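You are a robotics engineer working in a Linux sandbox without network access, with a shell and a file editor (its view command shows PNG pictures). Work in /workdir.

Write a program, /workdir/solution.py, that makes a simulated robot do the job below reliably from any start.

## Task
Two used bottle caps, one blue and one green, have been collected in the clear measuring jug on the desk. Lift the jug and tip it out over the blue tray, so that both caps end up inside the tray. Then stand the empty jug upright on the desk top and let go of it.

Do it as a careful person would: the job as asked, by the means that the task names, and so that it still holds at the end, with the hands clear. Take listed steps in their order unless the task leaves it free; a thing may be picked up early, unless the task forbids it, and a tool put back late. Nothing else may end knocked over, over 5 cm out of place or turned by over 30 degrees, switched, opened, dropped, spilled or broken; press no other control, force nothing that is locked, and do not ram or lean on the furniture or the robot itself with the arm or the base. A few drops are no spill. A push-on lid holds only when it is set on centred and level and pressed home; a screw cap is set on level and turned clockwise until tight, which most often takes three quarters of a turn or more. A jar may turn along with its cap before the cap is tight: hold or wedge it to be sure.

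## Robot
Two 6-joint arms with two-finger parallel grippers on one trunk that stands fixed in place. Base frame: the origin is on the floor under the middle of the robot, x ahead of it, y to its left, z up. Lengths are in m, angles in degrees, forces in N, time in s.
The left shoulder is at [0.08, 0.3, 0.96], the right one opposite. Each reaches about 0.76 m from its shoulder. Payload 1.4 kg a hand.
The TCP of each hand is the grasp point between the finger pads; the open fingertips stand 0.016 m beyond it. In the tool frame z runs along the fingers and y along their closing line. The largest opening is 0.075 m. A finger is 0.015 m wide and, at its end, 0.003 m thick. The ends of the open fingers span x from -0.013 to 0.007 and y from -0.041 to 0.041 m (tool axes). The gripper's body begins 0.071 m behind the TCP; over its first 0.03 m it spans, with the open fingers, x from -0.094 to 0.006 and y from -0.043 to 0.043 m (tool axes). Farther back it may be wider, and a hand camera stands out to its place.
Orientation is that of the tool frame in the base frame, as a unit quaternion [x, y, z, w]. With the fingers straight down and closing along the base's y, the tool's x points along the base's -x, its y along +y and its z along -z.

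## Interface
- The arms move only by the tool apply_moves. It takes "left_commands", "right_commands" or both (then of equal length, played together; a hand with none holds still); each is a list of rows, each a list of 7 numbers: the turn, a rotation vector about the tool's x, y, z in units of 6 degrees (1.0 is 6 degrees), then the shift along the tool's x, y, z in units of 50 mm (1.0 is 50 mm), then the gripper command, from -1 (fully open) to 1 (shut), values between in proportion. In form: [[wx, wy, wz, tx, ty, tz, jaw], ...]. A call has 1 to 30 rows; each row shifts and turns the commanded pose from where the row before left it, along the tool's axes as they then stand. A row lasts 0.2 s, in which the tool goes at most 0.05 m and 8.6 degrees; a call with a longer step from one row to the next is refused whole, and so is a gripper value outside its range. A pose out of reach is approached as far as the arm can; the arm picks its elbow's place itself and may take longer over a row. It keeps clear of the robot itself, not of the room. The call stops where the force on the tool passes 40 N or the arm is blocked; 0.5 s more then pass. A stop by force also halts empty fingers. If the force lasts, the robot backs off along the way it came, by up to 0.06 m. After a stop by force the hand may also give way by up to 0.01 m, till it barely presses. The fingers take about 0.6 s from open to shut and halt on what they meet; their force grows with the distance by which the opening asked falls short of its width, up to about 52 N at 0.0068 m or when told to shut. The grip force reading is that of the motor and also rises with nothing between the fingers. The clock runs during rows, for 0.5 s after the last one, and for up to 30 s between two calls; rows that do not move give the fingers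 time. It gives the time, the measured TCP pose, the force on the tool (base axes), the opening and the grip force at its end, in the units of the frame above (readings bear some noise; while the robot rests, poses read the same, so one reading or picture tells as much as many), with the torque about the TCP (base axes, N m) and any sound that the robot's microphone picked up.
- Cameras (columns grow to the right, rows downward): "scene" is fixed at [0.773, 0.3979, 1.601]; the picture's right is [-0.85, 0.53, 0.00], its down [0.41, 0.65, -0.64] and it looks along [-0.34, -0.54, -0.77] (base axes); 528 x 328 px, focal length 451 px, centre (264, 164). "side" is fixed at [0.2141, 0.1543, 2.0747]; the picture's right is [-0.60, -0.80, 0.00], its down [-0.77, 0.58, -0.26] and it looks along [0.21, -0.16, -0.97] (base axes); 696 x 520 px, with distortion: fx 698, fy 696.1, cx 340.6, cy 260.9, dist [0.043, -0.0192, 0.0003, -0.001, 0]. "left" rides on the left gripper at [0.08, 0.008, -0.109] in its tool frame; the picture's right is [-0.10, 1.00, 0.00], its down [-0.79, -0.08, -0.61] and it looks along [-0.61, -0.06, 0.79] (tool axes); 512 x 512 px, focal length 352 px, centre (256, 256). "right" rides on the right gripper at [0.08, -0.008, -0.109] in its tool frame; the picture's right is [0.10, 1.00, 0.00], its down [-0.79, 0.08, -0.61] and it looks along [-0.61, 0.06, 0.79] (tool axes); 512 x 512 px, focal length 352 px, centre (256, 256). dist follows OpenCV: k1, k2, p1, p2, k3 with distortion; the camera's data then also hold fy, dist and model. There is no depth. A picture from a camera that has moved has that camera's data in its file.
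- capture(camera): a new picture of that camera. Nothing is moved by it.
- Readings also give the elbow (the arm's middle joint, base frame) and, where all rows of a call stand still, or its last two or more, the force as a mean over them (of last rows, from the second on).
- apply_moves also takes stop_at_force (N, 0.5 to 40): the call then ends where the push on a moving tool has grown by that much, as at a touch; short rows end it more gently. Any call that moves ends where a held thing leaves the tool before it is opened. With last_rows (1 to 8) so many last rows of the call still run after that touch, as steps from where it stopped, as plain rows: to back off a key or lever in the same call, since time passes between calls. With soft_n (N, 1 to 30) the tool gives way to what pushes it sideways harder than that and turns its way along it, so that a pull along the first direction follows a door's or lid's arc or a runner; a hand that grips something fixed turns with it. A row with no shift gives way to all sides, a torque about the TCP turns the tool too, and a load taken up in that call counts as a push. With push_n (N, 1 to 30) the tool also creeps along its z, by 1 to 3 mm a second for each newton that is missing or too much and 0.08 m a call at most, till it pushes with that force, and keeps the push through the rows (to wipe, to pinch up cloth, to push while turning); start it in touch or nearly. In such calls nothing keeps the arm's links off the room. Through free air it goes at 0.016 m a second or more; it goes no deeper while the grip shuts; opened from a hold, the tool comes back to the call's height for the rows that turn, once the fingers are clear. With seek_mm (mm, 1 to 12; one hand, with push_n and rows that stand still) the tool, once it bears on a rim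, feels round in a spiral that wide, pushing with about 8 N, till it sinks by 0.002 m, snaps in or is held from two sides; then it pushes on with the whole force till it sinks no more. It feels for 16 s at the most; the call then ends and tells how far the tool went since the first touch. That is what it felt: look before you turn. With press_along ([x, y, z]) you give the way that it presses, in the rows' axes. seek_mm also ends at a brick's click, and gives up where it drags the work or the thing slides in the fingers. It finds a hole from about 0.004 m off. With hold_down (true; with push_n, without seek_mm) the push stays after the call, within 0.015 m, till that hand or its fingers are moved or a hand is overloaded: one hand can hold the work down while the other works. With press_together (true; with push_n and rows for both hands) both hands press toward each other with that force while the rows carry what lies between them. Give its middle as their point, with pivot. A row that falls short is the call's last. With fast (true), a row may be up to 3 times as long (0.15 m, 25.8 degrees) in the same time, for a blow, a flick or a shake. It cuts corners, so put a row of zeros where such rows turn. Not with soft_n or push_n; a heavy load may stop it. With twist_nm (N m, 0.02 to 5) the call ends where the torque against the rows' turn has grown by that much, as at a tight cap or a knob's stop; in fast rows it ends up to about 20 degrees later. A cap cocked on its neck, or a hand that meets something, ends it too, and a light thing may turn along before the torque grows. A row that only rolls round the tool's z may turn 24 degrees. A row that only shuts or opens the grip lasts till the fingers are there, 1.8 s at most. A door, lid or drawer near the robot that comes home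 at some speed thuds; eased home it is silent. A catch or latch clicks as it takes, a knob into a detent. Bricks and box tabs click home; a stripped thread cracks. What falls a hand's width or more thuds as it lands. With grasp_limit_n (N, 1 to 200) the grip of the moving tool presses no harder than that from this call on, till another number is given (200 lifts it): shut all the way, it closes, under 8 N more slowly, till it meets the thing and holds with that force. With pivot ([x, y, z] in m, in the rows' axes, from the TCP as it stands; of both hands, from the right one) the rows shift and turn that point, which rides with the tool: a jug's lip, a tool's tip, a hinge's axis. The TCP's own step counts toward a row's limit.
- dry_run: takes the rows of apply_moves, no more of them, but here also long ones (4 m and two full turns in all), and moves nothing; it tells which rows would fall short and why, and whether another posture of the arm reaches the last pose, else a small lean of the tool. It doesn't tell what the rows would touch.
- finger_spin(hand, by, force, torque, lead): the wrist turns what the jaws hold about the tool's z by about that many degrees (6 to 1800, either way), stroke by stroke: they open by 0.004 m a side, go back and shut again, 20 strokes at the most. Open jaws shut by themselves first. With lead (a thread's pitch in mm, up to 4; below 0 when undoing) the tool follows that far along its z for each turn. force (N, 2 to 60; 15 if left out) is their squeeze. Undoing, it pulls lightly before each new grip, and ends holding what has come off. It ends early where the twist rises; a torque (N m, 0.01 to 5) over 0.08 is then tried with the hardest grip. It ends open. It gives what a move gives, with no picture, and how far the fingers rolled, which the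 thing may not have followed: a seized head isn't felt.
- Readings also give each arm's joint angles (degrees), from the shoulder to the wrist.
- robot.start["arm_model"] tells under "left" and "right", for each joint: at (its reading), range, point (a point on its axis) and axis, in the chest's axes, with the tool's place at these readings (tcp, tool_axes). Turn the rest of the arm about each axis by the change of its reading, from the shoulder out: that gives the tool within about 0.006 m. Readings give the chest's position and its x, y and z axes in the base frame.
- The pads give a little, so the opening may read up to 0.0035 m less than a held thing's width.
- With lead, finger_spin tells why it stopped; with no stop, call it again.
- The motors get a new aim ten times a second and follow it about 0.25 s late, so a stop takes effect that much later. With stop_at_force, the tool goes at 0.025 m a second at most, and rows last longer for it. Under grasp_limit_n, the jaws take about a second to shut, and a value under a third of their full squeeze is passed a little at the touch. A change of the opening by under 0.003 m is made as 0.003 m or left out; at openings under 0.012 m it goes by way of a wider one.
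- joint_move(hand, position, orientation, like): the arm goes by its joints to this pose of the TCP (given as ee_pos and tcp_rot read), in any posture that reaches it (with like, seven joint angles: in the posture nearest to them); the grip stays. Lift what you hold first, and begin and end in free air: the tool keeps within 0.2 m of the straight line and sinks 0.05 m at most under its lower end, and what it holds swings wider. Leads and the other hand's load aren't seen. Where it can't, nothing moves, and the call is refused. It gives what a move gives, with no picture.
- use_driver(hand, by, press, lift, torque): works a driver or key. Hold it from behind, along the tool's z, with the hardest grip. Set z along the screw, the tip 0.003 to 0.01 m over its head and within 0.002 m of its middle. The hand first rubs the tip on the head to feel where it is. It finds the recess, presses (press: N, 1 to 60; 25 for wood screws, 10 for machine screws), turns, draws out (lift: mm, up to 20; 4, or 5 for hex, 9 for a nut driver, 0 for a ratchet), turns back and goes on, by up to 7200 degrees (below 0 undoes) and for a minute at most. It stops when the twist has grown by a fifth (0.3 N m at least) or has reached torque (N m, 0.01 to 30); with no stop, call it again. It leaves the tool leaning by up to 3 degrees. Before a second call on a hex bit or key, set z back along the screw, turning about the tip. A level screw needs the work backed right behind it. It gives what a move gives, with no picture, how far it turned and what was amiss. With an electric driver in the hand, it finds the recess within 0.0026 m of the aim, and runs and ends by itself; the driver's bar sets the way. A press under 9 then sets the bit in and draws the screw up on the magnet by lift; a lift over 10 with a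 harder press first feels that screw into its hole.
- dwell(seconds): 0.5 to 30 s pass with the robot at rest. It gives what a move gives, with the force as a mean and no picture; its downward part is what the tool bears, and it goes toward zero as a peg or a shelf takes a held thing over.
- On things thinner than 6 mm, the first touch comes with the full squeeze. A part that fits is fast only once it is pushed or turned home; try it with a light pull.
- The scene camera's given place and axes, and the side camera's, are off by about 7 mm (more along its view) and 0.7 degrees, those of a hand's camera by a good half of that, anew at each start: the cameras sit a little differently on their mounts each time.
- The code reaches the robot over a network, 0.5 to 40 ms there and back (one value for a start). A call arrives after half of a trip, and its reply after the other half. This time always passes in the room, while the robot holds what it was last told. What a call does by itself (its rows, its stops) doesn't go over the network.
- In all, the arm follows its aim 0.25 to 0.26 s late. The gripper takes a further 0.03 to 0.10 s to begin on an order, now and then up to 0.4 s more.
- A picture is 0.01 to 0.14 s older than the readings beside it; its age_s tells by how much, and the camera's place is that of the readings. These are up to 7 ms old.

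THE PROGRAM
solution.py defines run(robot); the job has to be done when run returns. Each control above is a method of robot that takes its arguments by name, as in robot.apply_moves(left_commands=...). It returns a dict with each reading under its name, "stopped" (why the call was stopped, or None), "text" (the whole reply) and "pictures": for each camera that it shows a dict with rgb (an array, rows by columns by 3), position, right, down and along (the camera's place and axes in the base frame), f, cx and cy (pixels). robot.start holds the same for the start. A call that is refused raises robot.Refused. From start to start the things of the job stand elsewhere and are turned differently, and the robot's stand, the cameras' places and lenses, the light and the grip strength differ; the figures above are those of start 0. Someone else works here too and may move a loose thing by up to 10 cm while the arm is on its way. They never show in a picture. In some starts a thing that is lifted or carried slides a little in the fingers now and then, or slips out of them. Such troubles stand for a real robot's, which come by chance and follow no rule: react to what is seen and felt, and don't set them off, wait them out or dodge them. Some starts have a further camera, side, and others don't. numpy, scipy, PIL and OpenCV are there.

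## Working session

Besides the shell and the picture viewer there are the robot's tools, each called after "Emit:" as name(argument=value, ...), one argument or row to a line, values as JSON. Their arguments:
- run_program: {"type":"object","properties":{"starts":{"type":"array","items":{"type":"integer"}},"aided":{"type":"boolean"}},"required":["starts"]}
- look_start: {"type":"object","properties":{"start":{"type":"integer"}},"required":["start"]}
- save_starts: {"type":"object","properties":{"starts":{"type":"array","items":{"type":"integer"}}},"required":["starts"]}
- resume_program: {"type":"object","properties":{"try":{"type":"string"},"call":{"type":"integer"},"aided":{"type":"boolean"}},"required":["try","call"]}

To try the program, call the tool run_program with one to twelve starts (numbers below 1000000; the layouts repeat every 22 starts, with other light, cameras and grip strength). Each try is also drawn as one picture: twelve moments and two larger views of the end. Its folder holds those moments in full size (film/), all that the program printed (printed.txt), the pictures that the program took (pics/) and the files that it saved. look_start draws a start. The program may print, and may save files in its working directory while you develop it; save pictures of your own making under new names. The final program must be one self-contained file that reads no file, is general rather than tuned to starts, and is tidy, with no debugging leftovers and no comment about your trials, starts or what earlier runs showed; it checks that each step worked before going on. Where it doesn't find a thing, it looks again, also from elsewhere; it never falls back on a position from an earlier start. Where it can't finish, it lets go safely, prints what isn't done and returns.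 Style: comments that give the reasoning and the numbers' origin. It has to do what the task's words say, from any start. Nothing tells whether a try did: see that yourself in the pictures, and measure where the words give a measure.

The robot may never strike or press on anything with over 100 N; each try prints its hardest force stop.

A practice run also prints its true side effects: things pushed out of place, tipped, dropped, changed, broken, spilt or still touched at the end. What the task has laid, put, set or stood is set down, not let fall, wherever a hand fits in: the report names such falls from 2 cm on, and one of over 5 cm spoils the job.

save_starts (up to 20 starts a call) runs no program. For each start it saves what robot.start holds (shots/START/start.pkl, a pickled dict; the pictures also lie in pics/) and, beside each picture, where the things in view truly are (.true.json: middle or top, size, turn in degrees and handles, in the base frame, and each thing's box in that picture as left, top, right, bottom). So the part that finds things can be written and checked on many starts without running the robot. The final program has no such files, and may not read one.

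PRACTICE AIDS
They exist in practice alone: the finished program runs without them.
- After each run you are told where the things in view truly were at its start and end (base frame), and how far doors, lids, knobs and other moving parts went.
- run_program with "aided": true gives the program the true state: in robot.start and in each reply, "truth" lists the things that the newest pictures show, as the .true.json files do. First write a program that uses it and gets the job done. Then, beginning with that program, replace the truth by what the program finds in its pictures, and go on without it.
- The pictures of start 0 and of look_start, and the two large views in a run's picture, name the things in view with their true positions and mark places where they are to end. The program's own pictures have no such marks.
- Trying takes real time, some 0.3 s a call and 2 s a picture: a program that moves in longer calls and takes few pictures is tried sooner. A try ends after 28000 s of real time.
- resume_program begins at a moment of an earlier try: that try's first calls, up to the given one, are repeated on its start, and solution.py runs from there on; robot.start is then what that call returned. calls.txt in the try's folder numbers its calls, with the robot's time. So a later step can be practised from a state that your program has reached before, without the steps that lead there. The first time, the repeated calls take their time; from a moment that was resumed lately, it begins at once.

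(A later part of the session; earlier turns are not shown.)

```bash
cd /workdir && cat p1_geo.py p2_arm.py
```

```text
"""Tip two bottle caps out of a clear measuring jug into a blue tray, then stand the jug on the desk.

The fixed cameras find the tray and the caps by colour. The jug is nearly invisible, so a wire model
of it is fitted to the faint edges in the hand camera's pictures, again and again as the hand comes
nearer. The fingers take the handle's top bar from the side, one above and one below it: the jug
then hangs on the lower finger as on a hook, and pouring is a plain roll of the wrist.

Lengths are in metres and angles in degrees. A pose is a 4 x 4 matrix in the base frame.
"""
import cv2
import numpy as np
from scipy.spatial.transform import Rotation

DESK_Z = 0.76                               # measured height of the desk top
TRAY_SIZE = np.array([0.270, 0.228])        # measured over the rim
TRAY_RIM_Z = DESK_Z + 0.045
CAP_RADIUS, CAP_HEIGHT = 0.015, 0.012

# The jug, as measured in close pictures. Its frame stands in the middle of its foot, with x toward
# the handle and z up. The handle is a top bar, a bend and an upright that ends free.
JUG_HEIGHT, FOOT_RADIUS, RIM_RADIUS, WALL = 0.145, 0.0503, 0.060, 0.002
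SPOUT_REACH = 0.0725
BAR_Z, BEND_RADIUS = 0.1353, 0.0183
UPRIGHT_X, UPRIGHT_END_Z = (0.0936, 0.0962), 0.0408     # x at the lower end and at the bend
BAR_THICK, BAR_WIDE = 0.0095, 0.0208
TICK_Z = (0.0215, 0.0376, 0.0534, 0.0684, 0.0826, 0.0968, 0.1102, 0.1228)   # the red scale
TICK_FROM, TICK_TO = -109.7, (-99.8, -92.3)             # bearing from the handle; short, long ticks
BAR_MIDDLE = np.array([0.073, 0.0, BAR_Z])
BEND_CENTRE = np.array([UPRIGHT_X[1] - BEND_RADIUS, 0.0, BAR_Z - BEND_RADIUS])


class Setback(Exception):
    """A step did not work. The hand lets go safely and the job goes on from a fresh look."""


class NotSeen(Setback):
    """A thing was looked for from all sides and not found."""


# ---------------------------------------------------------------------------------------- geometry

def unit(v):
    return v / np.maximum(np.linalg.norm(v, axis=-1, keepdims=True), 1e-9)


def shift(x=0.0, y=0.0, z=0.0):
    pose = np.eye(4)
    pose[:3, 3] = x, y, z
    return pose


def turn(axis, degrees):
    pose = np.eye(4)
    pose[:3, :3] = cv2.Rodrigues(np.radians(degrees) * np.eye(3)['xyz'.index(axis)])[0]
    return pose


def pointing(heading, pitch, roll):
    """A tool whose fingers point along the heading and dip below the level by pitch."""
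    return turn('z', heading) @ turn('y', 90 + pitch) @ turn('z', roll)


def bearing(v):
    return np.degrees(np.arctan2(v[1], v[0]))


def carried(poses, points):
    """Points given in a pose's own frame, in the base frame; for one pose or a stack of them."""
    return points @ np.swapaxes(poses[..., :3, :3], -1, -2) + poses[..., None, :3, 3]


def nudged(poses, moves, pivot):
    """Poses turned about a pivot by moves[..., 3:] (rotation vectors), then shifted by moves[..., :3]."""
    change = np.tile(np.eye(4), moves.shape[:-1] + (1, 1))
    change[..., :3, :3] = Rotation.from_rotvec(moves[..., 3:]).as_matrix()
    change[..., :3, 3] = pivot - change[..., :3, :3] @ pivot + moves[..., :3]
    return change @ poses


def between(a, b):
    """The turn (rotation vector in degrees) and the shift from pose a to pose b, in a's axes."""
    step = np.linalg.inv(a) @ b
    return np.degrees(Rotation.from_matrix(step[:3, :3]).as_rotvec()), step[:3, 3]


def steps(a, b, metres, degrees):
    """Evenly spaced poses from a (left out) to b, no farther apart than the given limits."""
    spin, move = between(a, b)
    count = int(np.ceil(max(np.linalg.norm(move) / metres, np.linalg.norm(spin) / degrees, 1)))
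    return [a @ nudged(np.eye(4), np.r_[move, np.radians(spin)] * k / count, np.zeros(3))
            for k in range(1, count + 1)]


def swung(degrees, pivot):
    """The jug tipped toward its spout about a point, in its own frame."""
    return shift(*pivot) @ turn('y', -degrees) @ shift(*-pivot)


def lean(pose):
    return np.degrees(np.arccos(min(1.0, pose[2, 2])))


# --------------------------------------------------------------------------------------------- arms

OPEN, SHUT = 0.075, 0.0                     # openings of the gripper
JOINTS = [0, 1, 3, 4, 5, 6]                 # of the seven angles that are read, the third is fixed
# Friction holds each joint this far behind its aim, on the side it came from (measured by moving
# the joints to and fro). At the fingertips that makes up to 15 mm, far more than the handle allows.
PLAY = np.array([0.2, 0.87, 0.42, 0.48, 0.3, 0.3])


class Linkage:
    """Closed-form kinematics of one arm: a swivel, three pitch joints in a plane, a yaw and a roll."""

    def __init__(self, start, side):
        model = start['arm_model'][side]
        chest = shift(*start['chest position'])
        chest[:3, :3] = np.array(start['chest axes']).T
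        points = carried(chest, np.array(model['point'])[JOINTS])
        axes = np.array(model['axis'])[JOINTS] @ chest[:3, :3].T
        tool = shift(*model['tcp'])
        tool[:3, :3] = np.array(model['tool_axes']).T
        tool = chest @ tool
        wrist = points[5] + axes[5] * ((points[4] - points[5]) @ axes[5])
        self.shoulder = np.r_[points[0][:2], points[1][2]]
        self.offset = np.linalg.norm(points[1] - self.shoulder)
        self.links = np.linalg.norm(np.diff([points[1], points[2], points[3], wrist], axis=0), axis=1)
        self.hand = tool[:3, :3].T @ (tool[:3, 3] - wrist)
        # The model gives each range about the joint's own reading; carry it over to these angles.
        angles = self.solve(tool)[0]
        across = turn('z', angles[0])[:3, 1]
        senses = [[0, 0, 1], across, across, across, np.cross(tool[:3, 2], across), tool[:3, 2]]
        signs = np.sign((axes * np.array(senses)).sum(1))
        room = np.array(model['range'])[JOINTS] - np.array(model['at'])[JOINTS, None]
        self.low, self.high = np.sort(angles[:, None] + signs[:, None] * room).T
        self.low[2] = max(self.low[2], 2.0)                         # the elbow stays on its own side

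    def solve(self, pose):
        """The joint angles for a tool pose, and how much farther the arm could stretch."""
        wrist = pose[:3, 3] - pose[:3, :3] @ self.hand - self.shoulder
        swivel = bearing(wrist)
        out, across = turn('z', swivel)[:3, :2].T
        fingers = pose[:3, 2]
        dip = np.arctan2(-fingers[2], fingers @ out)
        yaw = np.arcsin(np.clip(fingers @ across, -1, 1))
        under = -out * np.sin(dip) - [0, 0, np.cos(dip)]
        roll = np.arctan2(-pose[:3, 1] @ under, pose[:3, 0] @ under)
        upper, fore, last = self.links
        ahead, above = wrist @ out - self.offset - last * np.cos(dip), wrist[2] + last * np.sin(dip)
        span = np.hypot(ahead, above)
        bend = np.arccos(np.clip((span ** 2 - upper ** 2 - fore ** 2) / (2 * upper * fore), -1, 1))
        lift = -np.arctan2(above, ahead) - np.arctan2(fore * np.sin(bend), upper + fore * np.cos(bend))
        return np.r_[swivel, np.degrees([lift, bend, dip - lift - bend, yaw, roll])], upper + fore - span

    def tool(self, angles):
        dips = np.cumsum(angles[1:4])
        ahead = self.offset + np.cos(np.radians(dips)) @ self.links
        above = -np.sin(np.radians(dips)) @ self.links
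        return (shift(*self.shoulder) @ turn('z', angles[0]) @ shift(ahead, 0, above) @ turn('y', dips[2])
                @ pointing(angles[4], 0, angles[5]) @ shift(*self.hand))

    def margin(self, *poses):
        """Degrees to the nearest joint limit over these poses; 10 mm of spare reach count as 3."""
        return min(min(*(angles - self.low), *(self.high - angles), 300 * spare)
                   for angles, spare in map(self.solve, poses))


class Arm(Linkage):
    """Moves one arm so that it arrives where it is asked to, in spite of its soft joints."""

    def __init__(self, robot, side):
        super().__init__(robot.start, side)
        self.robot, self.side = robot, side
        self.read(robot.start)
        self.opening = OPEN
        self.aim = self.angles              # what the motors have been told
        self.sag = np.zeros(6)              # the steady part of their error, such as a load causes
        self.mount_votes = np.zeros(len(MOUNT_OFFSETS))

    def read(self, reply):
        self.pose = shift(*reply[f'{self.side}_ee_pos'])
        self.pose[:3, :3] = Rotation.from_quat(reply[f'{self.side}_tcp_rot']).as_matrix()
        self.angles = self.solve(self.pose)[0]
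        self.width = reply[f'{self.side}_grip_width']

    def send(self, rows):
        jaw = 1 - 2 * self.opening / OPEN
        for first in range(0, len(rows), 30):
            commands = [[*map(float, row), jaw] for row in rows[first:first + 30]]
            reply = self.robot.apply_moves(**{f'{self.side}_commands': commands})
            self.read(reply)
            if reply['stopped']:
                self.aim, self.sag = self.angles, np.zeros(6)       # a stop drops the old command
                raise Setback(f"a move {reply['stopped'].split(';')[0]}")

    def move(self, *goals, step=0.03, degrees=7.0, free=True):
        """Go through the goals, by step and degrees a row. Each joint's aim leads by its play.

        In free air what is left of the error teaches the sag; against the desk it must not.
        """
        way = []
        for a, b in zip((self.pose,) + goals, goals):
            *passed, last = steps(a, b, step, degrees)
            way += [pose for pose in passed if self.margin(pose) > 0] + [last]
        rows, angles = [], self.angles
        lead = np.clip(self.aim - angles - self.sag, -PLAY, PLAY)
        for pose in way:
            # Aims stay inside the joint ranges: beyond them the robot would alter its command unsaid.
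            before, angles = angles, np.clip(self.solve(pose)[0], self.low + 1, self.high - 1)
            lead = np.clip(lead + 10 * (angles - before), -PLAY, PLAY)
            aim = np.clip(angles + lead + self.sag, self.low + 0.5, self.high - 0.5)
            # Rows are split in joint space, to stay under their limits of 0.05 m and 8.6 degrees.
            count = len(steps(self.tool(self.aim), self.tool(aim), 0.04, 7.5))
            told = [self.tool(q) for q in np.linspace(self.aim, aim, count + 1)]
            for a, b in zip(told, told[1:]):
                parts = len(steps(a, b, 0.048, 8.4))
                spin, move = between(a, b)
                rows += [np.r_[spin / 6, move / 0.05] / parts] * parts
            self.aim = aim
        self.send(rows)
        if free:
            # An error beyond the play is certainly sag; one within it may be chance, so take half.
            error = self.aim - self.angles - self.sag
            within = np.clip(error, -PLAY, PLAY)
            self.sag = self.sag + error - within + 0.5 * (within - lead)

    def grip(self, opening):
        self.opening = opening
        self.wait(0.6)

    def wait(self, seconds):
        self.send([np.zeros(6)] * round(seconds / 0.2))

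    def look(self):
        """A picture of the hand's camera, with its place corrected by where the fingers show in it."""
        view = View(self.robot.capture(camera=self.side)['pictures'][self.side])
        if self.opening == OPEN:
            self.mount_votes += mount_votes(view, self.pose, self.width)
        if self.mount_votes.any():
            view.position += MOUNT_OFFSETS[self.mount_votes.argmax()] @ view.axes
        return view
```

```bash
cd /workdir && cat p4_job.py
```

```text
# ------------------------------------------------------------------------------------------ the job

ATTEMPTS = 8                                # fresh starts after a setback, before giving up
ROLL = 100                                  # fingers above and below the bar, the camera beside the rim
NARROW = 0.041                              # 15 mm to spare on both sides of the bar, clear of the wall
EASED = 0.022                               # the bar is free to turn between the pads, but is still guided
# The way in, in the jug's frame: the TCP's place, then the fingers' heading and least pitch. The
# lower finger has to pass between the wall and the handle's upright, which leaves 3 mm on either
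# side of x = 0.077, so each stop is half as far out as the one before and takes a new picture.
# The first stop is high enough to clear the rim even if someone has moved the jug meanwhile.
WAY_IN = [((0.053, -0.130, 0.205), 104, 28), ((0.073, -0.070, 0.146), 98, 10),
          ((0.077, -0.036, 0.135), 84, 0), ((0.077, -0.018, 0.135), 84, 0), ((0.077, -0.001, 0.135), 84, 0)]
MIRROR = np.diag([1.0, -1.0, 1.0, 1.0])     # the same way in from the handle's other side
# The bar and the start of the bend hold the fingers 9 to 14 mm apart. Less is the bar's edge alone
# between their tips, more is the bar cocked between the pads.
FIRM_WIDTH = (0.0088, 0.0165)
EMPTY_WIDTH = 0.003
DEEP_WIDTH = 0.0115                         # a slide toward the fingertips leaves them nearer than this
SHALLOW = 0.009                             # with the TCP this far short of it, half the bar is still held
WRIST_ROOM = 15                             # how far the wrist can roll on beyond ROLL, to undo a swing
# Held upright, the jug's weight twists it in the fingers. Tipped until its centre of mass lies under
# the handle's bend, it hangs there without twist, and its wall still slopes up by 31 for the caps.
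HANGING = 55
HEEL = np.array([-FOOT_RADIUS, 0.0, 0.0])   # the edge of the foot across from the handle
# Heights of the heel: upright, too low for the jug to swing or fall far; hanging, high enough for
# the arm's errors to fit between it and the tray's rim.
HOVER, CLEAR = 0.015, TRAY_RIM_Z - DESK_Z + 0.028
FULL_TIP = 125                              # caps slide once the wall slopes by 20; this makes it 39
# The pour, a tip for each row: up to the level, on at half that speed so that the caps are not
# thrown, a pause for them to slide out, and back.
POUR = np.r_[HANGING:90:7, 90:FULL_TIP:3.5, [FULL_TIP] * 4, FULL_TIP:HANGING:-7, HANGING][1:]
LOOKOUTS = [(0.6, 0.0), (0.55, -0.3), (0.55, 0.3)]      # hand views of these cover the desk within reach


def overlook(arm, xy, distance=0.21, pitch=45):
    """A pose that points at a place on the desk from high enough to pass over the jug."""
    target = np.r_[xy, DESK_Z + JUG_HEIGHT / 2]
    poses = [shift(*target) @ pointing(bearing(target - arm.shoulder), p, ROLL) @ shift(z=-distance)
             for p in sorted(range(40, 91, 5), key=lambda p: abs(p - pitch))]
    return max(poses, key=lambda pose: min(arm.margin(pose), 4))


def way_in(arm, jug, mirrored):
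    """The stops in the jug's frame, each pitched no more than the wrist needs, and their margin."""
    stops, margins = [], []
    for place, heading, least in WAY_IN:
        poses = [shift(*place) @ pointing(heading, pitch, ROLL) for pitch in range(least, least + 24, 2)]
        if mirrored:
            poses = [MIRROR @ pose @ MIRROR for pose in poses]
        stops.append(max(poses, key=lambda pose: min(arm.margin(jug @ pose), 3)))
        margins.append(arm.margin(jug @ stops[-1]))
    return stops, min(margins[2:])


def poised(place, tip, height=None):
    """The jug over a place, tipped by a roll of the wrist; the more it is tipped, the higher its heel."""
    if height is None:
        height = np.interp(tip, (0, HANGING), (HOVER, CLEAR))
    pose = swung(tip, BAR_MIDDLE)
    return place @ shift(z=height - carried(pose, HEEL)[0, 2]) @ pose


def tipped(tray, heading, aside, tip):
    """The jug tipped over the tray, toward a side of its mouth that lies by aside off the spout."""
    lowest = turn('z', aside)
    pose = turn('z', heading) @ lowest @ turn('y', -tip) @ np.linalg.inv(lowest)
    lip, heel = carried(pose @ lowest, np.array([[-SPOUT_REACH, 0, JUG_HEIGHT], HEEL]))
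    # The caps fly on by some 5 cm, so the lip stays that far short of the tray's middle.
    over = tray[:2, 3] + 0.05 * turn('z', heading + aside)[:2, 0]
    return shift(*(over - lip[:2]), DESK_Z + CLEAR - min(lip[2], heel[2])) @ pose


def plan_pour(arm, tray, grip):
    """The jug's heading and the side of its mouth to pour over, within the joints' limits."""
    def margin(heading, aside):
        tips = np.linspace(HANGING, FULL_TIP, 5)
        return arm.margin(*(tipped(tray, heading, aside, tip) @ grip for tip in tips))

    # The more the fingers point upward, the less the jug's weight draws it toward their tips.
    for aside in sorted(range(-30, 31, 5), key=lambda aside: -(tipped(tray, 0, aside, 90) @ grip)[2, 2]):
        best, heading = max((margin(heading, aside), heading) for heading in range(0, 360, 10))
        if best > 3:
            return heading, aside
    raise Setback('the tray is out of reach for pouring')


class Job:
    def __init__(self, robot):
        self.robot = robot
        self.right, self.left = Arm(robot, 'right'), Arm(robot, 'left')
        self.arm = self.right
        self.jug = None                     # where it stood when last seen, in this run
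        self.tray = None
        self.grip = None                    # the tool's pose in the jug's frame, while the jug is held
        self.first_grip = None              # the same as it was when the fingers shut
        self.stand = None                   # where it was taken from
        self.empty_sag = None
        self.stops = []                     # the way in as far as it has been gone, to back out along
        self.desk_views = []
        self.poured = False

    # -- looking

    def fixed_views(self):
        return [View(self.robot.capture(camera=name)['pictures'][name])
                for name in ('scene', 'side') if name in self.robot.start['pictures']]

    def travel(self, arm, goal):
        """A long move: first straight up, until the fingertips pass over the jug."""
        rise = max(0.0, DESK_Z + JUG_HEIGHT + 0.05 - arm.pose[2, 3])
        arm.move(shift(z=rise) @ arm.pose, goal, step=0.04)

    def park(self, arm):
        """Drawn in and turned outward: clear of the work and out of the fixed cameras' way."""
        outward = turn('z', 35 * np.sign(arm.shoulder[1]))
        self.travel(arm, shift(*arm.shoulder) @ outward @ shift(0.28, 0, 0.08) @ pointing(0, 55, 0))

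    def use(self, arm):
        if arm is not self.arm:
            self.park(self.arm)
            self.arm = arm

    def look_at(self, xy, **how):
        """A hand picture of a place, by the arm in use unless only the other one reaches it."""
        arms = (self.arm, self.left if self.arm is self.right else self.right)
        self.use(max(arms, key=lambda arm: min(arm.margin(overlook(arm, xy, **how)), 0)))
        self.arm.opening = OPEN
        self.travel(self.arm, overlook(self.arm, xy, **how))
        return self.arm.look()

    def survey(self):
        """Find the tray and the jug. Tells whether there is a cap in the jug."""
        views = self.fixed_views()
        self.desk_views += views
        self.tray = find_tray(views)
        for xy in LOOKOUTS:
            if self.tray is None:
                self.tray = find_tray([self.look_at(xy, distance=0.32)])
        if self.tray is None:
            raise NotSeen('the tray is not to be seen')
        for xy in self.places_for_jug(views):
            view = self.look_at(xy)
            caps = find_caps(view, self.tray)
            if caps is not None and np.linalg.norm(caps - xy) > 0.06:       # it was moved meanwhile
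                xy, view = caps, self.look_at(caps)
                caps = find_caps(view, self.tray)
            # Without caps to give it away, it may stand anywhere in the 10 cm around.
            guesses = [xy] + [xy + 0.07 * turn('z', a)[:2, 0] for a in range(0, 360, 60)]
            best, found = GOOD_FIT, None
            for guess in guesses if caps is None else [caps]:
                quality, jug = locate(view, guess)
                if quality > best and lean(jug) < 15:
                    best, found = quality, jug
                if best > SURE_FIT:
                    break
            if found is not None:
                self.jug = found
                return holds_a_cap(view, found)
        raise NotSeen('the jug is not to be seen standing on the desk')

    def places_for_jug(self, views):
        """Places worth a close look, the likeliest first."""
        pairs = [xy for xy in (find_caps(view, self.tray) for view in views) if xy is not None]
        last_seen = [] if self.jug is None else [self.jug[:2, 3]]
        yield from last_seen + pairs if self.poured else pairs + last_seen
        for xy in LOOKOUTS:
            caps = find_caps(self.look_at(xy, distance=0.32), self.tray)
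            if caps is not None:
                yield caps

    # -- taking hold

    def take(self):
        """Steer the fingers onto the handle's top bar, shut them and lift the jug."""
        def ease(choice):
            return min(way_in(choice[0], self.jug, choice[1])[1], 3)

        arm, mirrored = max(((arm, mirrored) for arm in (self.arm, self.right, self.left)
                             for mirrored in (False, True)), key=ease)
        if ease((arm, mirrored)) < -2:
            raise Setback("the jug's handle is out of reach")
        if arm is not self.arm:
            self.use(arm)
            self.jug = locate(self.look_at(self.jug[:2, 3]), self.jug[:2, 3])[1]
        stops = way_in(arm, self.jug, mirrored)[0]
        plan_pour(arm, self.tray, stops[-1])                # no use lifting what cannot be poured
        for k, stop in enumerate(stops):
            arm.opening = OPEN if k == 0 else NARROW
            self.stops.append(stop)
            for _ in range(3):
                arm.move(self.jug @ stop, step=(0.03, 0.02, 0.012, 0.006, 0.006)[k])
                self.follow(*((0.009, 2.5) if k == 0 else (0.004, 1.5)))
                miss = (np.linalg.inv(self.jug) @ arm.pose - stop)[:3, 3]
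                if k < 2 or (np.abs(miss) < (0.004, 0.005, 0.007)).all():
                    break
        self.stand, self.empty_sag = self.jug, arm.sag
        self.grip = self.first_grip = np.linalg.inv(self.jug) @ arm.pose
        arm.grip(SHUT)
        self.check_hold()
        # The first 35 mm mostly take up the arm's sag under the load, which is then allowed for.
        self.carry(shift(z=0.035) @ self.stand, step=0.015)
        # Tipped in two halves: the whole roll on top of a swing in the fingers would spill the caps.
        for tips in np.split(np.linspace(0, HANGING, 9)[1:], 2):
            self.carry(*(poised(self.stand, tip) for tip in tips))
            self.check_hold()

    def follow(self, metres, degrees):
        """Fit the standing jug anew in the hand's picture."""
        view = self.arm.look()
        quality, jug = track(view, self.jug, metres, degrees)
        if quality < GOOD_FIT:
            quality, jug = track(view, self.jug, 2.5 * metres, 2 * degrees)
        if quality < GOOD_FIT:
            raise Setback('the jug is not where it was')
        self.jug = jug

    def see_grip(self):
        """Look how the jug sits in the fingers by now."""
        if self.arm.width < EMPTY_WIDTH:
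            raise Setback('the jug is not in the fingers')
        quality, jug = find_held(self.arm.look(), self.arm.pose, self.grip, self.first_grip)
        if quality > GOOD_HELD_FIT:
            self.grip = np.linalg.inv(jug) @ self.arm.pose

    def tilt(self):
        """How far the jug has swung down in the fingers beyond what the wrist can make up for."""
        axis = (self.first_grip @ np.linalg.inv(self.grip))[:3, 2]
        return max(0.0, np.degrees(np.arctan2(-axis[0], axis[2])) - WRIST_ROOM)

    def held_jug(self):
        return self.arm.pose @ np.linalg.inv(self.grip)

    def check_hold(self):
        """Small slides are allowed for; after a large one the jug is set down and taken anew."""
        self.see_grip()
        if self.tilt():
            raise Setback('the jug no longer sits square in the fingers')
        if not FIRM_WIDTH[0] < self.arm.width < FIRM_WIDTH[1]:
            raise Setback(f'the hold on the handle is not firm (opening {1000 * self.arm.width:.1f} mm)')
        if self.grip[1, 3] * np.sign(self.grip[1, 2]) < -SHALLOW and self.arm.width < DEEP_WIDTH:
            raise Setback('the handle sits too near the fingertips')

    def carry(self, *jugs, **how):
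        self.arm.move(*(jug @ self.grip for jug in jugs), **how)

    # -- pouring

    def pour(self):
        """Carry the jug over the tray, wherever that is by now, and tip it out."""
        for _ in range(3):
            planned = (self.tray, *plan_pour(self.arm, self.tray, self.grip))
            self.carry(tipped(*planned, HANGING))
            self.check_hold()
            views = self.fixed_views()
            # Half hidden by the arm, the tray is found up to 3 cm off, or not at all. It is wide
            # enough to catch the caps 6 cm off their aim.
            tray = find_tray(views)
            if tray is None or np.linalg.norm(tray[:2, 3] - self.tray[:2, 3]) < 0.035:
                break
            self.tray = tray
        else:
            raise Setback('the tray does not stay in its place')
        self.desk_views += views
        self.poured = True
        self.carry(*(tipped(*planned, tip) for tip in POUR), step=0.04, degrees=8.0)

    # -- setting down

    def free_place(self):
        """A pose for the jug near where it stood: on bare desk, off the tray and within reach."""
        here = self.stand[:2, 3]
        cost = np.min([clutter(view, here) for view in self.desk_views[-4:]], axis=0)
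        # A crumb of 1 square cm is 0.7 % of the footprint; that is worth going 10 cm for.
        cost += 0.07 * distance_from(here)
        for point, room in ((0, RIM_RADIUS + 0.03), (UPRIGHT_X[0], 0.04)):
            cost += 10 * np.maximum(room - outside_tray(self.tray, PLAN + point * self.stand[:2, 0]), 0)
        # A jug that has to land on its heel would come to stand this far toward its handle.
        drift = (carried(swung(self.tilt(), BAR_MIDDLE), HEEL) - HEEL)[0, 0]
        coarse = np.s_[::3, ::3]
        for xy in PLAN[coarse].reshape(-1, 2)[np.argsort(cost[coarse], axis=None)[:400]]:
            place = shift(*(xy - here)) @ self.stand @ shift(-drift)
            jugs = poised(place, self.tilt(), 0), poised(place, HANGING)
            if self.arm.margin(*(jug @ self.grip for jug in jugs)) > 3:
                return place
        return self.stand

    def land(self, place):
        """Lower the jug until the desk bears it: upright, or on its heel if the wrist cannot right it."""
        arm, place = self.arm, poised(place, self.tilt(), 0)
        self.carry(place, step=0.005, free=False)
        # Hand the weight over to the desk, then ask for 8 mm more at a time until the hand stays put.
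        arm.sag = self.empty_sag
        for depth in 0.008 * np.arange(1, 7):
            before = arm.pose[2, 3]
            self.carry(shift(z=-depth) @ place, step=0.004, free=False)
            if before - arm.pose[2, 3] < 0.003:
                break

    def rock_upright(self, place):
        """Ease the fingers, so that the jug turns freely on the lower one, and lead it round its heel."""
        self.arm.grip(EASED)
        grips = steps(self.grip, self.first_grip, 0.002, 3)
        leaning = poised(place, self.tilt(), 0)
        turns = np.linspace(0, -self.tilt(), len(grips) + 1)[1:]
        self.arm.move(*(leaning @ swung(by, HEEL) @ grip for by, grip in zip(turns, grips)),
                      step=0.008, free=False)
        self.grip = self.first_grip

    def set_down(self):
        """Bring the jug back, right it close above the desk, stand it down and open the fingers."""
        place = self.stand
        if self.held_jug()[2, 3] > place[2, 3] + 2 * HOVER:
            place = self.free_place()
            self.carry(poised(place, HANGING))
            # A swing in the fingers lowers the heel by up to 5 cm, so look again half way down.
            for goal in (HANGING / 2, 0):
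                self.see_grip()
                tips = np.linspace(lean(self.held_jug()), max(goal, self.tilt()), 5)[1:]
                self.carry(*(poised(place, tip) for tip in tips))
        self.see_grip()
        self.land(place)
        if self.tilt():
            self.rock_upright(place)
        self.jug, self.grip = self.held_jug(), None
        self.arm.grip(NARROW)

    def back_out(self):
        """Leave the handle the way the hand came."""
        stops, self.stops = self.stops[::-1], []
        if len(stops) > 2:
            quality, jug = track(self.arm.look(), self.jug, 0.005, 4)
            if quality > GOOD_FIT:
                self.jug = jug
            self.arm.move(*(self.jug @ stop for stop in stops[1:-2]), step=0.008)
        if stops:
            self.arm.move(*(self.jug @ stop for stop in stops[-2:]), step=0.02)

    def let_go(self):
        """Put down what is held and get the hand clear, after a pour as well as after a setback."""
        if self.grip is not None and self.arm.width < EMPTY_WIDTH:
            self.jug, self.grip, self.stops = self.held_jug(), None, []
            self.arm.sag = self.empty_sag
            self.arm.move(self.arm.pose @ shift(z=-0.06), step=0.015)
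        if self.grip is not None:
            self.set_down()
        self.back_out()

    # -- the whole

    def missing_caps(self):
        """The caps that no camera shows in the tray; the hand looks only if the fixed ones fail."""
        missing = {'blue', 'green'}
        self.park(self.arm)
        for view in self.fixed_views():
            missing -= caps_in_tray(view)
        for quarter in ((1, 1), (1, -1), (-1, -1), (-1, 1)):
            if missing:
                xy = carried(self.tray, np.r_[TRAY_SIZE / 4 * quarter, 0])[0, :2]
                missing -= caps_in_tray(self.look_at(xy, distance=0.28, pitch=70))
        return sorted(missing)

    def work(self):
        """Returns what is left undone. Each round begins with a look, which checks the one before."""
        trouble = None
        for _ in range(ATTEMPTS):
            try:
                self.let_go()
                has_caps = self.survey()
                if self.poured and not has_caps and outside_tray(self.tray, self.jug[:2, 3]) > 0:
                    return [f'the {colour} cap is not seen in the tray' for colour in self.missing_caps()]
                trouble = 'the jug was not seen empty on the desk after the last pour'
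                self.take()
                self.pour()
            except Setback as setback:
                print(f'Setback: {setback}.')
                if isinstance(setback, NotSeen) and str(setback) == trouble:
                    break                   # a second search from all sides has not found it either
                trouble = str(setback)
        return [trouble] + ([] if self.poured else ['the caps are not poured out'])


def run(robot):
    job = Job(robot)
    undone = []
    try:
        job.park(job.left)
        undone = job.work()
        job.let_go()
        job.park(job.arm)
    except (Setback, robot.Refused) as trouble:
        undone.append(f'the hand could not be taken clear: {trouble}')
    print('Not done: ' + '; '.join(undone) + '.' if undone else
          'Done: both caps are in the tray and the empty jug stands on the desk.')
```

```bash
cd /workdir && cat p3_vis.py
```

```text
# ----------------------------------------------------------------------------------------- pictures

class View:
    """A picture, freed of its lens's distortion, with its camera's geometry."""

    def __init__(self, picture):
        self.rgb = np.asarray(picture['rgb'], np.float32)
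        self.size = np.array(self.rgb.shape[1::-1])
        self.position = np.array(picture['position'], float)
        self.axes = Rotation.from_matrix([picture[k] for k in ('right', 'down', 'along')]).as_matrix()
        self.focal = picture['f']
        self.lens = np.array([[self.focal, 0, picture['cx'] - 0.5],     # pixel middles are whole numbers
                              [0, picture.get('fy', self.focal), picture['cy'] - 0.5], [0, 0, 1]])
        if 'dist' in picture:
            source = cv2.initUndistortRectifyMap(self.lens, np.array(picture['dist'], float), None, self.lens,
                                                 self.rgb.shape[1::-1], cv2.CV_32FC1)
            self.rgb = cv2.remap(self.rgb, *source, cv2.INTER_CUBIC, borderMode=cv2.BORDER_REPLICATE).clip(0)

    def project(self, points, poses=np.eye(4)):
        """The pixels of points, which are given in a pose's frame; for one pose or a stack of them."""
        camera = (self.lens @ self.axes @ shift(*-self.position)[:3] @ poses).astype(np.float32)
        rays = camera[..., :3] @ points.reshape(-1, 3).T.astype(np.float32) + camera[..., 3:]
        pixels = rays[..., :2, :] / np.maximum(rays[..., 2:, :], 1e-3)
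        return np.swapaxes(pixels, -1, -2).reshape(poses.shape[:-2] + points.shape[:-1] + (2,))

    def shows(self, pixels, border=2):
        return ((pixels > border) & (pixels < self.size - 1 - border)).all(-1)

    def plan(self, height):
        """The picture laid onto the level PLAN at that height, and where it covers it.

        Colours are shares of the picture's own grey, which takes out exposure and colour cast.
        """
        pixels = self.project(np.dstack([PLAN, np.full(PLAN.shape[:2], height)]))
        seen = self.shows(pixels)
        brightness = self.rgb.mean(2)
        grey = np.median(self.rgb[brightness >= np.median(brightness)], axis=0) + 1
        colours = cv2.remap(self.rgb, np.ascontiguousarray(pixels), None, cv2.INTER_LINEAR) / grey
        return (colours * seen[..., None]).astype(np.float32), seen


def sample(maps, channel, pixels, smooth=True):
    """A stack of maps read between its pixels or, which is quicker, at the nearest ones."""
    rows, columns = maps.shape[1:]
    x = np.clip(pixels[..., 0], 0, columns - 1.001)
    y = np.clip(pixels[..., 1], 0, rows - 1.001)
    i, j = (np.floor(x), np.floor(y)) if smooth else (np.rint(x), np.rint(y))
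    at = (j * columns + i).astype(int) + channel * rows * columns
    if not smooth:
        return maps.take(at)
    upper, lower = (maps.take(k) * (1 - x + i) + maps.take(k + 1) * (x - i) for k in (at, at + columns))
    return upper + (lower - upper) * (y - j)


# The camera sits some millimetres off its stated place. These are the offsets tried, in its own
# axes, and the outline of a fingertip as it sees it (tool axes, y from the pad's face outward).
MOUNT_OFFSETS = np.mgrid[-11:11.1:0.5, -11:11.1:0.5, -16:16.1].reshape(3, -1).T / 1000
FINGERTIP = np.array([[6, 6, -4], [6, 2.4, 16], [6, 0.2, 16], [-4, 0.2, 16], [-17.5, 0.2, 1]]) / 1000


def mount_votes(view, tool, width):
    """For each offset, how well the black fingertips then lie on dark-to-bright edges."""
    down, right = np.gradient(cv2.GaussianBlur(np.log(view.rgb.mean(2) + 10), (0, 0), 1))
    offsets = (MOUNT_OFFSETS @ view.axes)[:, None]
    votes = 0
    for side in (-1, 1):
        corners = carried(tool, (FINGERTIP + [0, width / 2, 0]) * [1, side, 1])
        for a, b, count in zip(corners, corners[1:], (12, 2, 6, 6)):
            dx, dy = side * unit(view.project(b) - view.project(a))
            edge = np.tanh((down * dx - right * dy) / 0.15)
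            points = a + np.outer((np.arange(count) + 0.5) / count, b - a)
            votes = votes + sample(edge[None], 0, view.project(points - offsets)).sum(1)
    return votes


# ----------------------------------------------------------------- tray, caps and desk, by colour

CELL = 0.003                                # about one pixel of the fixed cameras on the desk
PLAN = np.moveaxis(np.mgrid[0:1.1:CELL, -0.9:0.9:CELL], 0, -1)      # all that the arms can reach


def tones(colours):
    """Red, green and blue as logarithms, so that their differences do not change in a shadow."""
    return np.moveaxis(np.log(colours + 0.1), -1, 0)


def disc(radius):
    span = np.arange(-np.ceil(radius / CELL), np.ceil(radius / CELL) + 1) * CELL
    return np.clip((radius - np.hypot(*np.meshgrid(span, span))) / CELL + 0.5, 0, 1).astype(np.float32)


def weighted(values, kernel):
    kernel = (kernel / np.abs(kernel).sum()).astype(np.float32)
    return cv2.filter2D(values.astype(np.float32), -1, kernel, borderType=cv2.BORDER_CONSTANT)


def peak(values):
    return np.unravel_index(values.argmax(), values.shape)


def distance_from(xy):
    return np.linalg.norm(PLAN - xy, axis=-1)


def outside_tray(tray, xy):
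    """How far points lie outside the tray's rim; below zero inside it."""
    return (np.abs((xy - tray[:2, 3]) @ tray[:2, :2]) - TRAY_SIZE / 2).max(-1)


def find_tray(views):
    """The pose of a rectangle of the tray's size that is blue inside and not blue around, or None."""
    votes = voters = 0
    for view in views:
        colours, seen = view.plan(TRAY_RIM_Z)
        red, _, blue = tones(colours)
        is_blue = blue - red > 0.45         # the tray has about 1, grey things 0
        # Black and white things may be the robot in front of the tray, so they have no vote.
        votes_here = seen & (is_blue | ((colours.mean(2) > 0.37) & (colours.mean(2) < 1.5)))
        votes = votes + np.where(is_blue, 1, -1) * votes_here
        voters = voters + votes_here
    votes = (votes / np.maximum(voters, 1))[::2, ::2]
    patch = np.moveaxis(np.mgrid[-36:37, -36:37], 0, -1) * 2 * CELL
    best, tray = 0.3, None                  # a tray in full view scores 0.9, a half hidden one 0.4
    for heading in range(0, 180, 3):
        outside = outside_tray(turn('z', heading), patch)
        inner = np.clip(0.5 - outside / (2 * CELL), 0, 1)
        fit = weighted(votes, inner - 0.5 * (1 - inner) * (outside < 0.03))
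        if fit.max() > best:
            best, tray = fit.max(), shift(*PLAN[::2, ::2][peak(fit)], DESK_Z) @ turn('z', heading)
    return tray


def spots_in(tint, ignore=0):
    """How much more of a tint a cap-sized spot has than its eight neighbours, but for the strongest few."""
    middle = weighted(tint, disc(0.8 * CAP_RADIUS))
    around = [np.round(2 * CAP_RADIUS / CELL * turn('z', a)[:2, 0]).astype(int) for a in range(0, 360, 45)]
    ring = np.sort([np.roll(middle, offset, (0, 1)) for offset in around], axis=0)[-1 - ignore]
    return np.maximum(middle - np.maximum(ring, 0), 0)


def cap_spots(view, floor_z):
    """Two maps: how much bluer, and how much greener, a cap-sized spot is than its surroundings."""
    colours, seen = view.plan(floor_z + CAP_HEIGHT + WALL)
    red, green, blue = tones(colours)
    # One neighbour may be the cap's mirror image in the jug's wall.
    return [spots_in(tint, ignore=1) * seen for tint in (blue - (red + green) / 2, green - np.maximum(red, blue))]


def find_caps(view, tray):
    """The middle between a blue and a green cap that lie together outside the tray, or None."""
    blue, green = cap_spots(view, DESK_Z)
    if tray is not None:
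        blue, green = (spots * (outside_tray(tray, PLAN) > 0.01) for spots in (blue, green))
    apart = 2 * (FOOT_RADIUS - CAP_RADIUS) + 0.005          # as far as the jug's floor allows
    pair = np.sqrt(blue * cv2.dilate(green, (disc(apart) > 0.5).astype(np.uint8)))
    if pair.max() < 0.23:                   # caps behind glass give 0.3 to 0.8, other things under 0.2
        return None
    first = PLAN[peak(pair)]
    return (first + PLAN[peak(green * (distance_from(first) < apart + CELL))]) / 2


def holds_a_cap(view, jug):
    """Whether a cap shows on the floor of the jug, which stands or hangs upright."""
    inside = distance_from(jug[:2, 3]) < FOOT_RADIUS
    blue, green = cap_spots(view, jug[2, 3])
    return blue[inside].max() > 0.3 or green[inside].max() > 0.15


def caps_in_tray(view):
    """The colours of the caps that show through the tray's opening."""
    tray = find_tray([view])
    if tray is None:
        return set()
    colours, seen = view.plan(TRAY_RIM_Z)
    red, green, blue = np.moveaxis(cv2.blur(colours, (2, 2)), -1, 0)
    inside = seen & (outside_tray(tray, PLAN) < -0.012)
    bluish = inside & (blue - red > 0.25)
    # The blue cap is more violet than the tray. This ratio changes with neither shade nor glare.
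    hue = (green - red) / np.maximum(blue - red, 0.01)
    violet = np.clip(np.median(hue[bluish]) - hue, 0, 0.3) * bluish
    greenish = inside & (green > np.maximum(1.1 * red + 0.05, 0.75 * blue))
    # A shaded wall of the tray scores up to 0.04 for violet, a cap on its edge from 0.05.
    shown = {'blue': spots_in(violet).max() > 0.045, 'green': spots_in(greenish).max() > 0.1}
    return {colour for colour in shown if shown[colour]}


def clutter(view, near):
    """For each place, the share of the jug's footprint that does not show bare desk."""
    colours, seen = view.plan(DESK_Z)
    sample_area = seen & (distance_from(near) < 0.15)
    if not sample_area.any():
        return np.ones(PLAN.shape[:2])
    offset = tones(colours) - np.median(tones(colours)[:, sample_area], axis=1)[:, None, None]
    light = offset.mean(0)
    speck = light - cv2.morphologyEx(light, cv2.MORPH_OPEN, np.ones((13, 13)))      # crumbs up to 4 cm
    # Shadows keep the desk's hue and take at most half of its light.
    odd = ~seen | (speck > 0.25) | (light > 0.45) | (light < -0.7) | (np.ptp(offset, axis=0) > 0.3)
    return weighted(odd, disc(FOOT_RADIUS + 0.02))          # 2 cm for the fixed cameras' error


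# ---------------------------------------------------------------------------- the jug, by its edges

BINS = 12                                   # directions told apart in half a turn
EDGE, LINE, INK, BLANK = range(4)           # what a piece of the wire model looks like
SPACING = 8                                 # pixels between its pieces, about the edge filters' length
GOOD_FIT, SURE_FIT = 0.35, 0.45             # a true fit scores 0.45 to 0.85, chance 0.2 to 0.35
GOOD_HELD_FIT = 0.4                         # in the fingers a true fit scores over 0.5, chance under 0.3


def edge_maps(view, distance):
    """Evidence for edges (both senses), thin lines and red ink in each direction, at three blurs."""
    level = np.percentile(view.rgb.mean(2), 70)
    logs = np.log(view.rgb + 0.25 * level + 1)
    light, red = logs.mean(2), logs[..., 0] - logs[..., 1:].mean(2)
    # The black fingers have far stronger edges than glass has; they are blanked out.
    black = (cv2.blur(view.rgb.max(2), (3, 3)) < 0.38 * level) & (cv2.blur(red, (3, 3)) < np.median(red) + 0.2)
    black = cv2.morphologyEx(black.astype(np.uint8), cv2.MORPH_OPEN, np.ones((3, 3)))
    black = cv2.dilate(black, np.ones((7, 7))) > 0

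    def response(image, kernel):
        """In units of the picture's grain, so that dim and bright pictures score alike."""
        value = cv2.filter2D(image, -1, (kernel - kernel.mean()).astype(np.float32))
        return value / (1.48 * np.median(np.abs(value[~black][::7])) + 1e-6)

    ink = np.clip(0.0008 * view.focal / max(distance - 0.07, 0.05), 1.2, 4.5)    # half a tick's width
    y, x = np.mgrid[-12:13, -12:13]
    maps = np.zeros((4, BINS) + light.shape, np.float32)
    for k, angle in enumerate(np.arange(BINS) * np.pi / BINS):
        along, across = x * np.cos(angle) + y * np.sin(angle), y * np.cos(angle) - x * np.sin(angle)
        window = np.exp(-(along / 4.5) ** 2 / 2 - across ** 2 / 2)
        rise, line = response(light, across * window), response(light, (1 - across ** 2) * window)
        stroke = (1 - (across / ink) ** 2) * np.exp(-(along / 3) ** 2 / 2 - (across / ink) ** 2 / 2)
        # At its outline the glass is darker than what lies beside it, with a dark seam.
        maps[:, k] = (0.8 * rise - 0.6 * line, -0.8 * rise - 0.6 * line,
                      np.hypot(0.5 * rise, line), 0.7 * response(red, stroke))
    # Strong edges count little more than faint ones, and busy places, which fit anything, not at all.
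    maps = np.log1p(np.maximum(maps, 0) ** 2 / 4).reshape((-1,) + light.shape)
    for group in np.split(maps, [2 * BINS, 3 * BINS]):
        group -= cv2.blur(group.mean(0), (9, 9))
    maps = np.tanh(maps / 2)
    maps[:, black] = maps[:, [0, 1, -2, -1]] = maps[:, :, [0, 1, -2, -1]] = 0
    return [maps] + [np.array([cv2.GaussianBlur(cv2.dilate(m, np.ones((k, k))), (0, 0), k / 2.5) for m in maps])
                     for k in (3, 7)]


def wall_radius(z):
    return FOOT_RADIUS + (RIM_RADIUS - FOOT_RADIUS) * z / JUG_HEIGHT


def on_wall(angle, z, inset=0.0):
    angle, z = np.broadcast_arrays(np.radians(angle), z)
    radius = wall_radius(z) - inset
    return np.stack([radius * np.cos(angle), radius * np.sin(angle), z], -1)


def body_lines(eye):
    """The outer and inner outline, the rim and the foot's near edge, as seen from eye (jug frame)."""
    facing, heights = bearing(eye), (0.004, JUG_HEIGHT - 0.003)
    lines = [(on_wall(np.linspace(-145, 145, 41), JUG_HEIGHT + 0.001, WALL), LINE),     # less the spout
             (on_wall(facing + np.linspace(-80, 80, 19), 0.001), EDGE)]
    for inset, look, count in ((0, EDGE, 29), (WALL, LINE, 10)):
        graze = np.degrees(np.arccos(min(1, (wall_radius(eye[2]) - inset) / np.hypot(*eye[:2]))))
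        z = np.linspace(*heights, count)
        lines += [(on_wall(facing + graze, z, inset), look), (on_wall(facing - graze, z[::-1], inset), look)]
    return lines


def handle_lines(eye):
    """The handle's outline and the scale's ticks, which together give the jug's heading."""
    arc = np.radians(np.linspace(0, 90, 8))
    corner_x, _, corner_z = BEND_CENTRE
    x = np.r_[np.linspace(*UPRIGHT_X, 17)[:-1], corner_x + BEND_RADIUS * np.cos(arc),
              np.linspace(corner_x, RIM_RADIUS + WALL, 5)[1:]]
    z = np.r_[np.linspace(UPRIGHT_END_Z, corner_z, 17)[:-1], corner_z + BEND_RADIUS * np.sin(arc), [BAR_Z] * 4]
    spine = np.c_[x, 0 * x, z]
    along = unit(np.gradient(spine, axis=0))
    normal = unit(np.cross(along, spine - eye))

    def farthest(direction, along):
        """The point of the bar's section (a superellipse of power 3) farthest out that way, and how far."""
        half_axes = np.stack(np.broadcast_arrays(np.cross([0, 1, 0], along) * BAR_THICK, [0, BAR_WIDE, 0])) / 2
        share = (direction * half_axes).sum(-1)
        extent = (np.abs(share) ** 1.5).sum(0) ** (1 / 1.5)
        return ((np.sign(share) * np.sqrt(np.abs(share) / extent))[..., None] * half_axes).sum(0), extent

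    side = farthest(normal, along)[0]
    lines = [(spine - side, EDGE), ((spine + side)[::-1], EDGE)]
    # The upright's free end is a dome, as deep as the bar is thick.
    downward = unit(np.cross(normal[0], spine[0] - eye))
    arc = np.radians(np.linspace(15, 165, 9))[:, None]
    outward = np.cos(arc) * normal[0] - np.sin(arc) * downward * np.sign(downward[2])
    side, extent = farthest(outward, along[:1])
    dome = np.c_[side[:, :2] * extent[:, None], BAR_THICK ** 2 * outward[:, 2]]
    lines.append((spine[0] + dome / np.hypot(extent, BAR_THICK * outward[:, 2])[:, None], EDGE))
    for k, z in enumerate(TICK_Z):
        # The blank beyond both ends keeps a tick from sliding onto the numerals.
        end = TICK_TO[k % 2]
        lines += [(on_wall(np.linspace(TICK_FROM, end, 4 + 2 * (k % 2)), z), INK),
                  (on_wall([TICK_FROM - 3.5, TICK_FROM], z), BLANK), (on_wall([end, end + 3.5], z), BLANK)]
    return lines


def respaced(points, pixels):
    """A line's points set anew, SPACING apart in the picture: a line counts as much as it is long."""
    gone = np.cumsum(np.r_[0, np.minimum(np.linalg.norm(np.diff(pixels, axis=0), axis=1), 100)])
    marks = np.linspace(0, gone[-1], 2 + int(gone[-1] / SPACING))
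    return np.stack([np.interp(marks, gone, along) for along in points.T], 1)


class Sketch:
    """The wire model as it looks at one pose. It scores poses near that one."""

    def __init__(self, view, maps, jug, parts=(body_lines, handle_lines)):
        self.view, self.maps = view, maps
        eye = (view.position - jug[:3, 3]) @ jug[:3, :3]
        lines = [(respaced(points, view.project(points, jug)), look)
                 for part in parts for points, look in part(eye)]
        starts, ends = (np.vstack([points[cut] for points, _ in lines]) for cut in (np.s_[:-1], np.s_[1:]))
        look = np.concatenate([[look] * (len(points) - 1) for points, look in lines])
        self.points = (starts + ends) / 2
        self.pixels = view.project(self.points, jug)
        run = view.project(ends, jug) - self.pixels
        direction = np.round(bearing(run.T) / 180 * BINS).astype(int)
        self.channel = np.where(look == EDGE, direction % (2 * BINS),
                                direction % BINS + np.where(look == LINE, 2, 3) * BINS)
        self.weight = np.where(look == BLANK, -0.7, 1.0)

    def score(self, jugs, blur):
        used = self.view.shows(self.pixels, -60) & ((self.weight > 0) | (blur == 0))
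        pixels = self.view.project(self.points[used], jugs)
        return sample(self.maps[blur], self.channel[used], pixels, smooth=blur == 0) @ self.weight[used]

    def quality(self):
        """The mean evidence along the lines, where they are in the picture and not blanked out."""
        evidence = sample(self.maps[0], self.channel, self.pixels)[self.weight > 0]
        return evidence.sum() / max(np.count_nonzero(evidence), 25)


def track(view, guess, metres, degrees, maps=None):
    """Fit the jug near a guess that is uncertain by so much at the handle. Gives quality and pose."""
    maps = maps or edge_maps(view, np.linalg.norm(carried(guess, BAR_MIDDLE / 2) - view.position))
    random = np.random.default_rng(0)
    spread, pivot = np.repeat([metres, np.radians(degrees)], 3), carried(guess, BAR_MIDDLE)[0]

    def poses(x):
        return nudged(guess, x * spread, pivot)

    def scores(sketch, x, blur):
        return sketch.score(poses(x), blur) - 0.5 * (x * x).sum(-1)

    # Search steps are sized by how many pixels they move the model, not by metres.
    first = Sketch(view, maps, guess)
    shown = view.shows(first.pixels)
    slopes = (view.project(first.points, poses(0.01 * np.eye(6))) - first.pixels)[:, shown] / 0.01
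    metric = np.einsum('ipk,jpk->ij', slopes, slopes) / max(shown.sum(), 1)

    def climb(x, *stages):
        """Cross-entropy search; a stage gives its step in pixels, its blur and its rounds."""
        for pixels, blur, rounds in stages:
            sketch = Sketch(view, maps, poses(x))
            cover = np.linalg.inv(metric / pixels ** 2 + 2 * np.eye(6))
            for _ in range(rounds):
                tried = random.standard_normal((200, 6)) @ np.linalg.cholesky(cover).T
                best = tried[np.argsort(-scores(sketch, x + tried, blur))[:25]]
                x, cover = x + best.mean(0), (cover + best.T @ best / len(best)) / 2
        return scores(sketch, x, 0), tuple(x)

    tried, seeds = 1.2 * random.standard_normal((6000, 6)), []
    for x in tried[np.argsort(-scores(first, tried, 2))[:300]]:
        if len(seeds) < 8 and all((x - seed) @ metric @ (x - seed) > 7 ** 2 for seed in seeds):
            seeds.append(x)
    best = max(climb(seed, (3, 2, 6), (2, 1, 8), (1, 0, 6)) for seed in seeds)
    for pixels in (3, 1.5, 3, 1.5):
        best = max(best, climb(np.array(best[1]), (pixels, 1, 8), (1, 0, 10)))
    jug = poses(np.array(best[1]))
    # The round body fits at any heading, so the handle has to convince by itself.
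    return min(Sketch(view, maps, jug, [part]).quality() for part in (body_lines, handle_lines)), jug


def locate(view, xy):
    """Find the jug standing within 4 cm of xy, whichever way it is turned. Gives quality and pose."""
    upright = shift(*xy, DESK_Z)
    maps = edge_maps(view, np.linalg.norm(upright[:3, 3] + [0, 0, JUG_HEIGHT / 2] - view.position))
    random = np.random.default_rng(0)
    # First the round body. The camera is turned some degrees from its reading, which shows as the
    # jug swung about the camera.
    body = Sketch(view, maps, upright, [body_lines])
    spread = np.r_[0.018, 0.018, 0.005, np.radians([2.5, 2.5, 2.5])]
    jugs = nudged(upright, spread * random.standard_normal((12000, 6)), view.position)
    for keep, blur, jitter in ((400, 2, 0.12), (150, 1, 0.08), (60, 1, 0.05)):
        jugs = jugs[np.argsort(-body.score(jugs, blur))[:keep]]
        tried = np.array([nudged(jugs, jitter * spread * random.standard_normal((keep, 6)), view.position)
                          for _ in range(12)] + [jugs])
        jugs = tried[body.score(tried, 1).argmax(0), np.arange(keep)]
    # Then the handle, all round; the three best headings that differ get a full fit.
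    found, bodies = [], body.score(jugs, 1)
    for heading in range(0, 360, 3):
        turned = jugs @ turn('z', heading)
        total = bodies + Sketch(view, maps, turned[bodies.argmax()], [handle_lines]).score(turned, 1)
        found.append((total.max(), heading, turned[total.argmax()]))
    chosen = {}
    for _, heading, jug in sorted(found, key=lambda fit: -fit[0]):
        if len(chosen) < 3 and all(abs((heading - other + 180) % 360 - 180) > 12 for other in chosen):
            chosen[heading] = jug
    return max((track(view, jug, 0.005, 2.5, maps) for jug in chosen.values()), key=lambda fit: fit[0])


def find_held(view, tool, grip, first_grip):
    """Fit the jug at the fingers, also if it has turned in them since. Gives quality and pose."""
    last = tool @ np.linalg.inv(grip)
    maps = edge_maps(view, np.linalg.norm(carried(last, BAR_MIDDLE / 2) - view.position))
    random = np.random.default_rng(0)

    def fit(guess, metres=0.004):
        # The handle lies behind the glass here and hardly shows, so all the lines count as one. A
        # turn of the round body about its own axis is then hard to see, but it would draw the handle
        # along the fingers, and a slide does that by only some 3 mm.
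        jug = track(view, guess, metres, 3, maps)[1]
        sketch, drawn = Sketch(view, maps, jug), (np.linalg.inv(jug) @ tool - grip)[1, 3]
        return sketch.score(jug, 0) - 0.5 * (drawn / 0.003) ** 2, sketch.quality(), jug

    fits = [fit(last)]
    spin, move = between(last @ grip, fits[0][2] @ grip)
    if fits[0][1] > GOOD_HELD_FIT and np.linalg.norm(spin) < 3 and np.linalg.norm(move) < 0.003:
        return fits[0][1:]
    fits.append(fit(last, 0.0015))
    # It can twist between the pads, and swing down about them or with its bend sliding over them.
    rough, spread = [], np.r_[0.005, 0.002, 0.005, np.radians([2, 4, 4])]
    pinch = first_grip[:3, 3]
    for pivot, swings in ((pinch, range(-10, 41, 10)), (BEND_CENTRE, range(20, 91, 10))):
        for swing in swings:
            for twist in range(-20, 21, 10):
                twisted = nudged(swung(swing, pivot), np.radians([0, 0, 0, 0, 0, twist]), pinch)
                held = np.linalg.inv(first_grip) @ twisted
                jugs = tool @ nudged(held, spread * random.standard_normal((1500, 6)), np.zeros(3))
                scores = Sketch(view, maps, tool @ held).score(jugs, 2)
                rough.append((scores.max(), jugs[scores.argmax()]))
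    fits += [fit(jug) for _, jug in sorted(rough, key=lambda found: -found[0])[:5]]
    return max(fits, key=lambda found: found[0])[1:]
```

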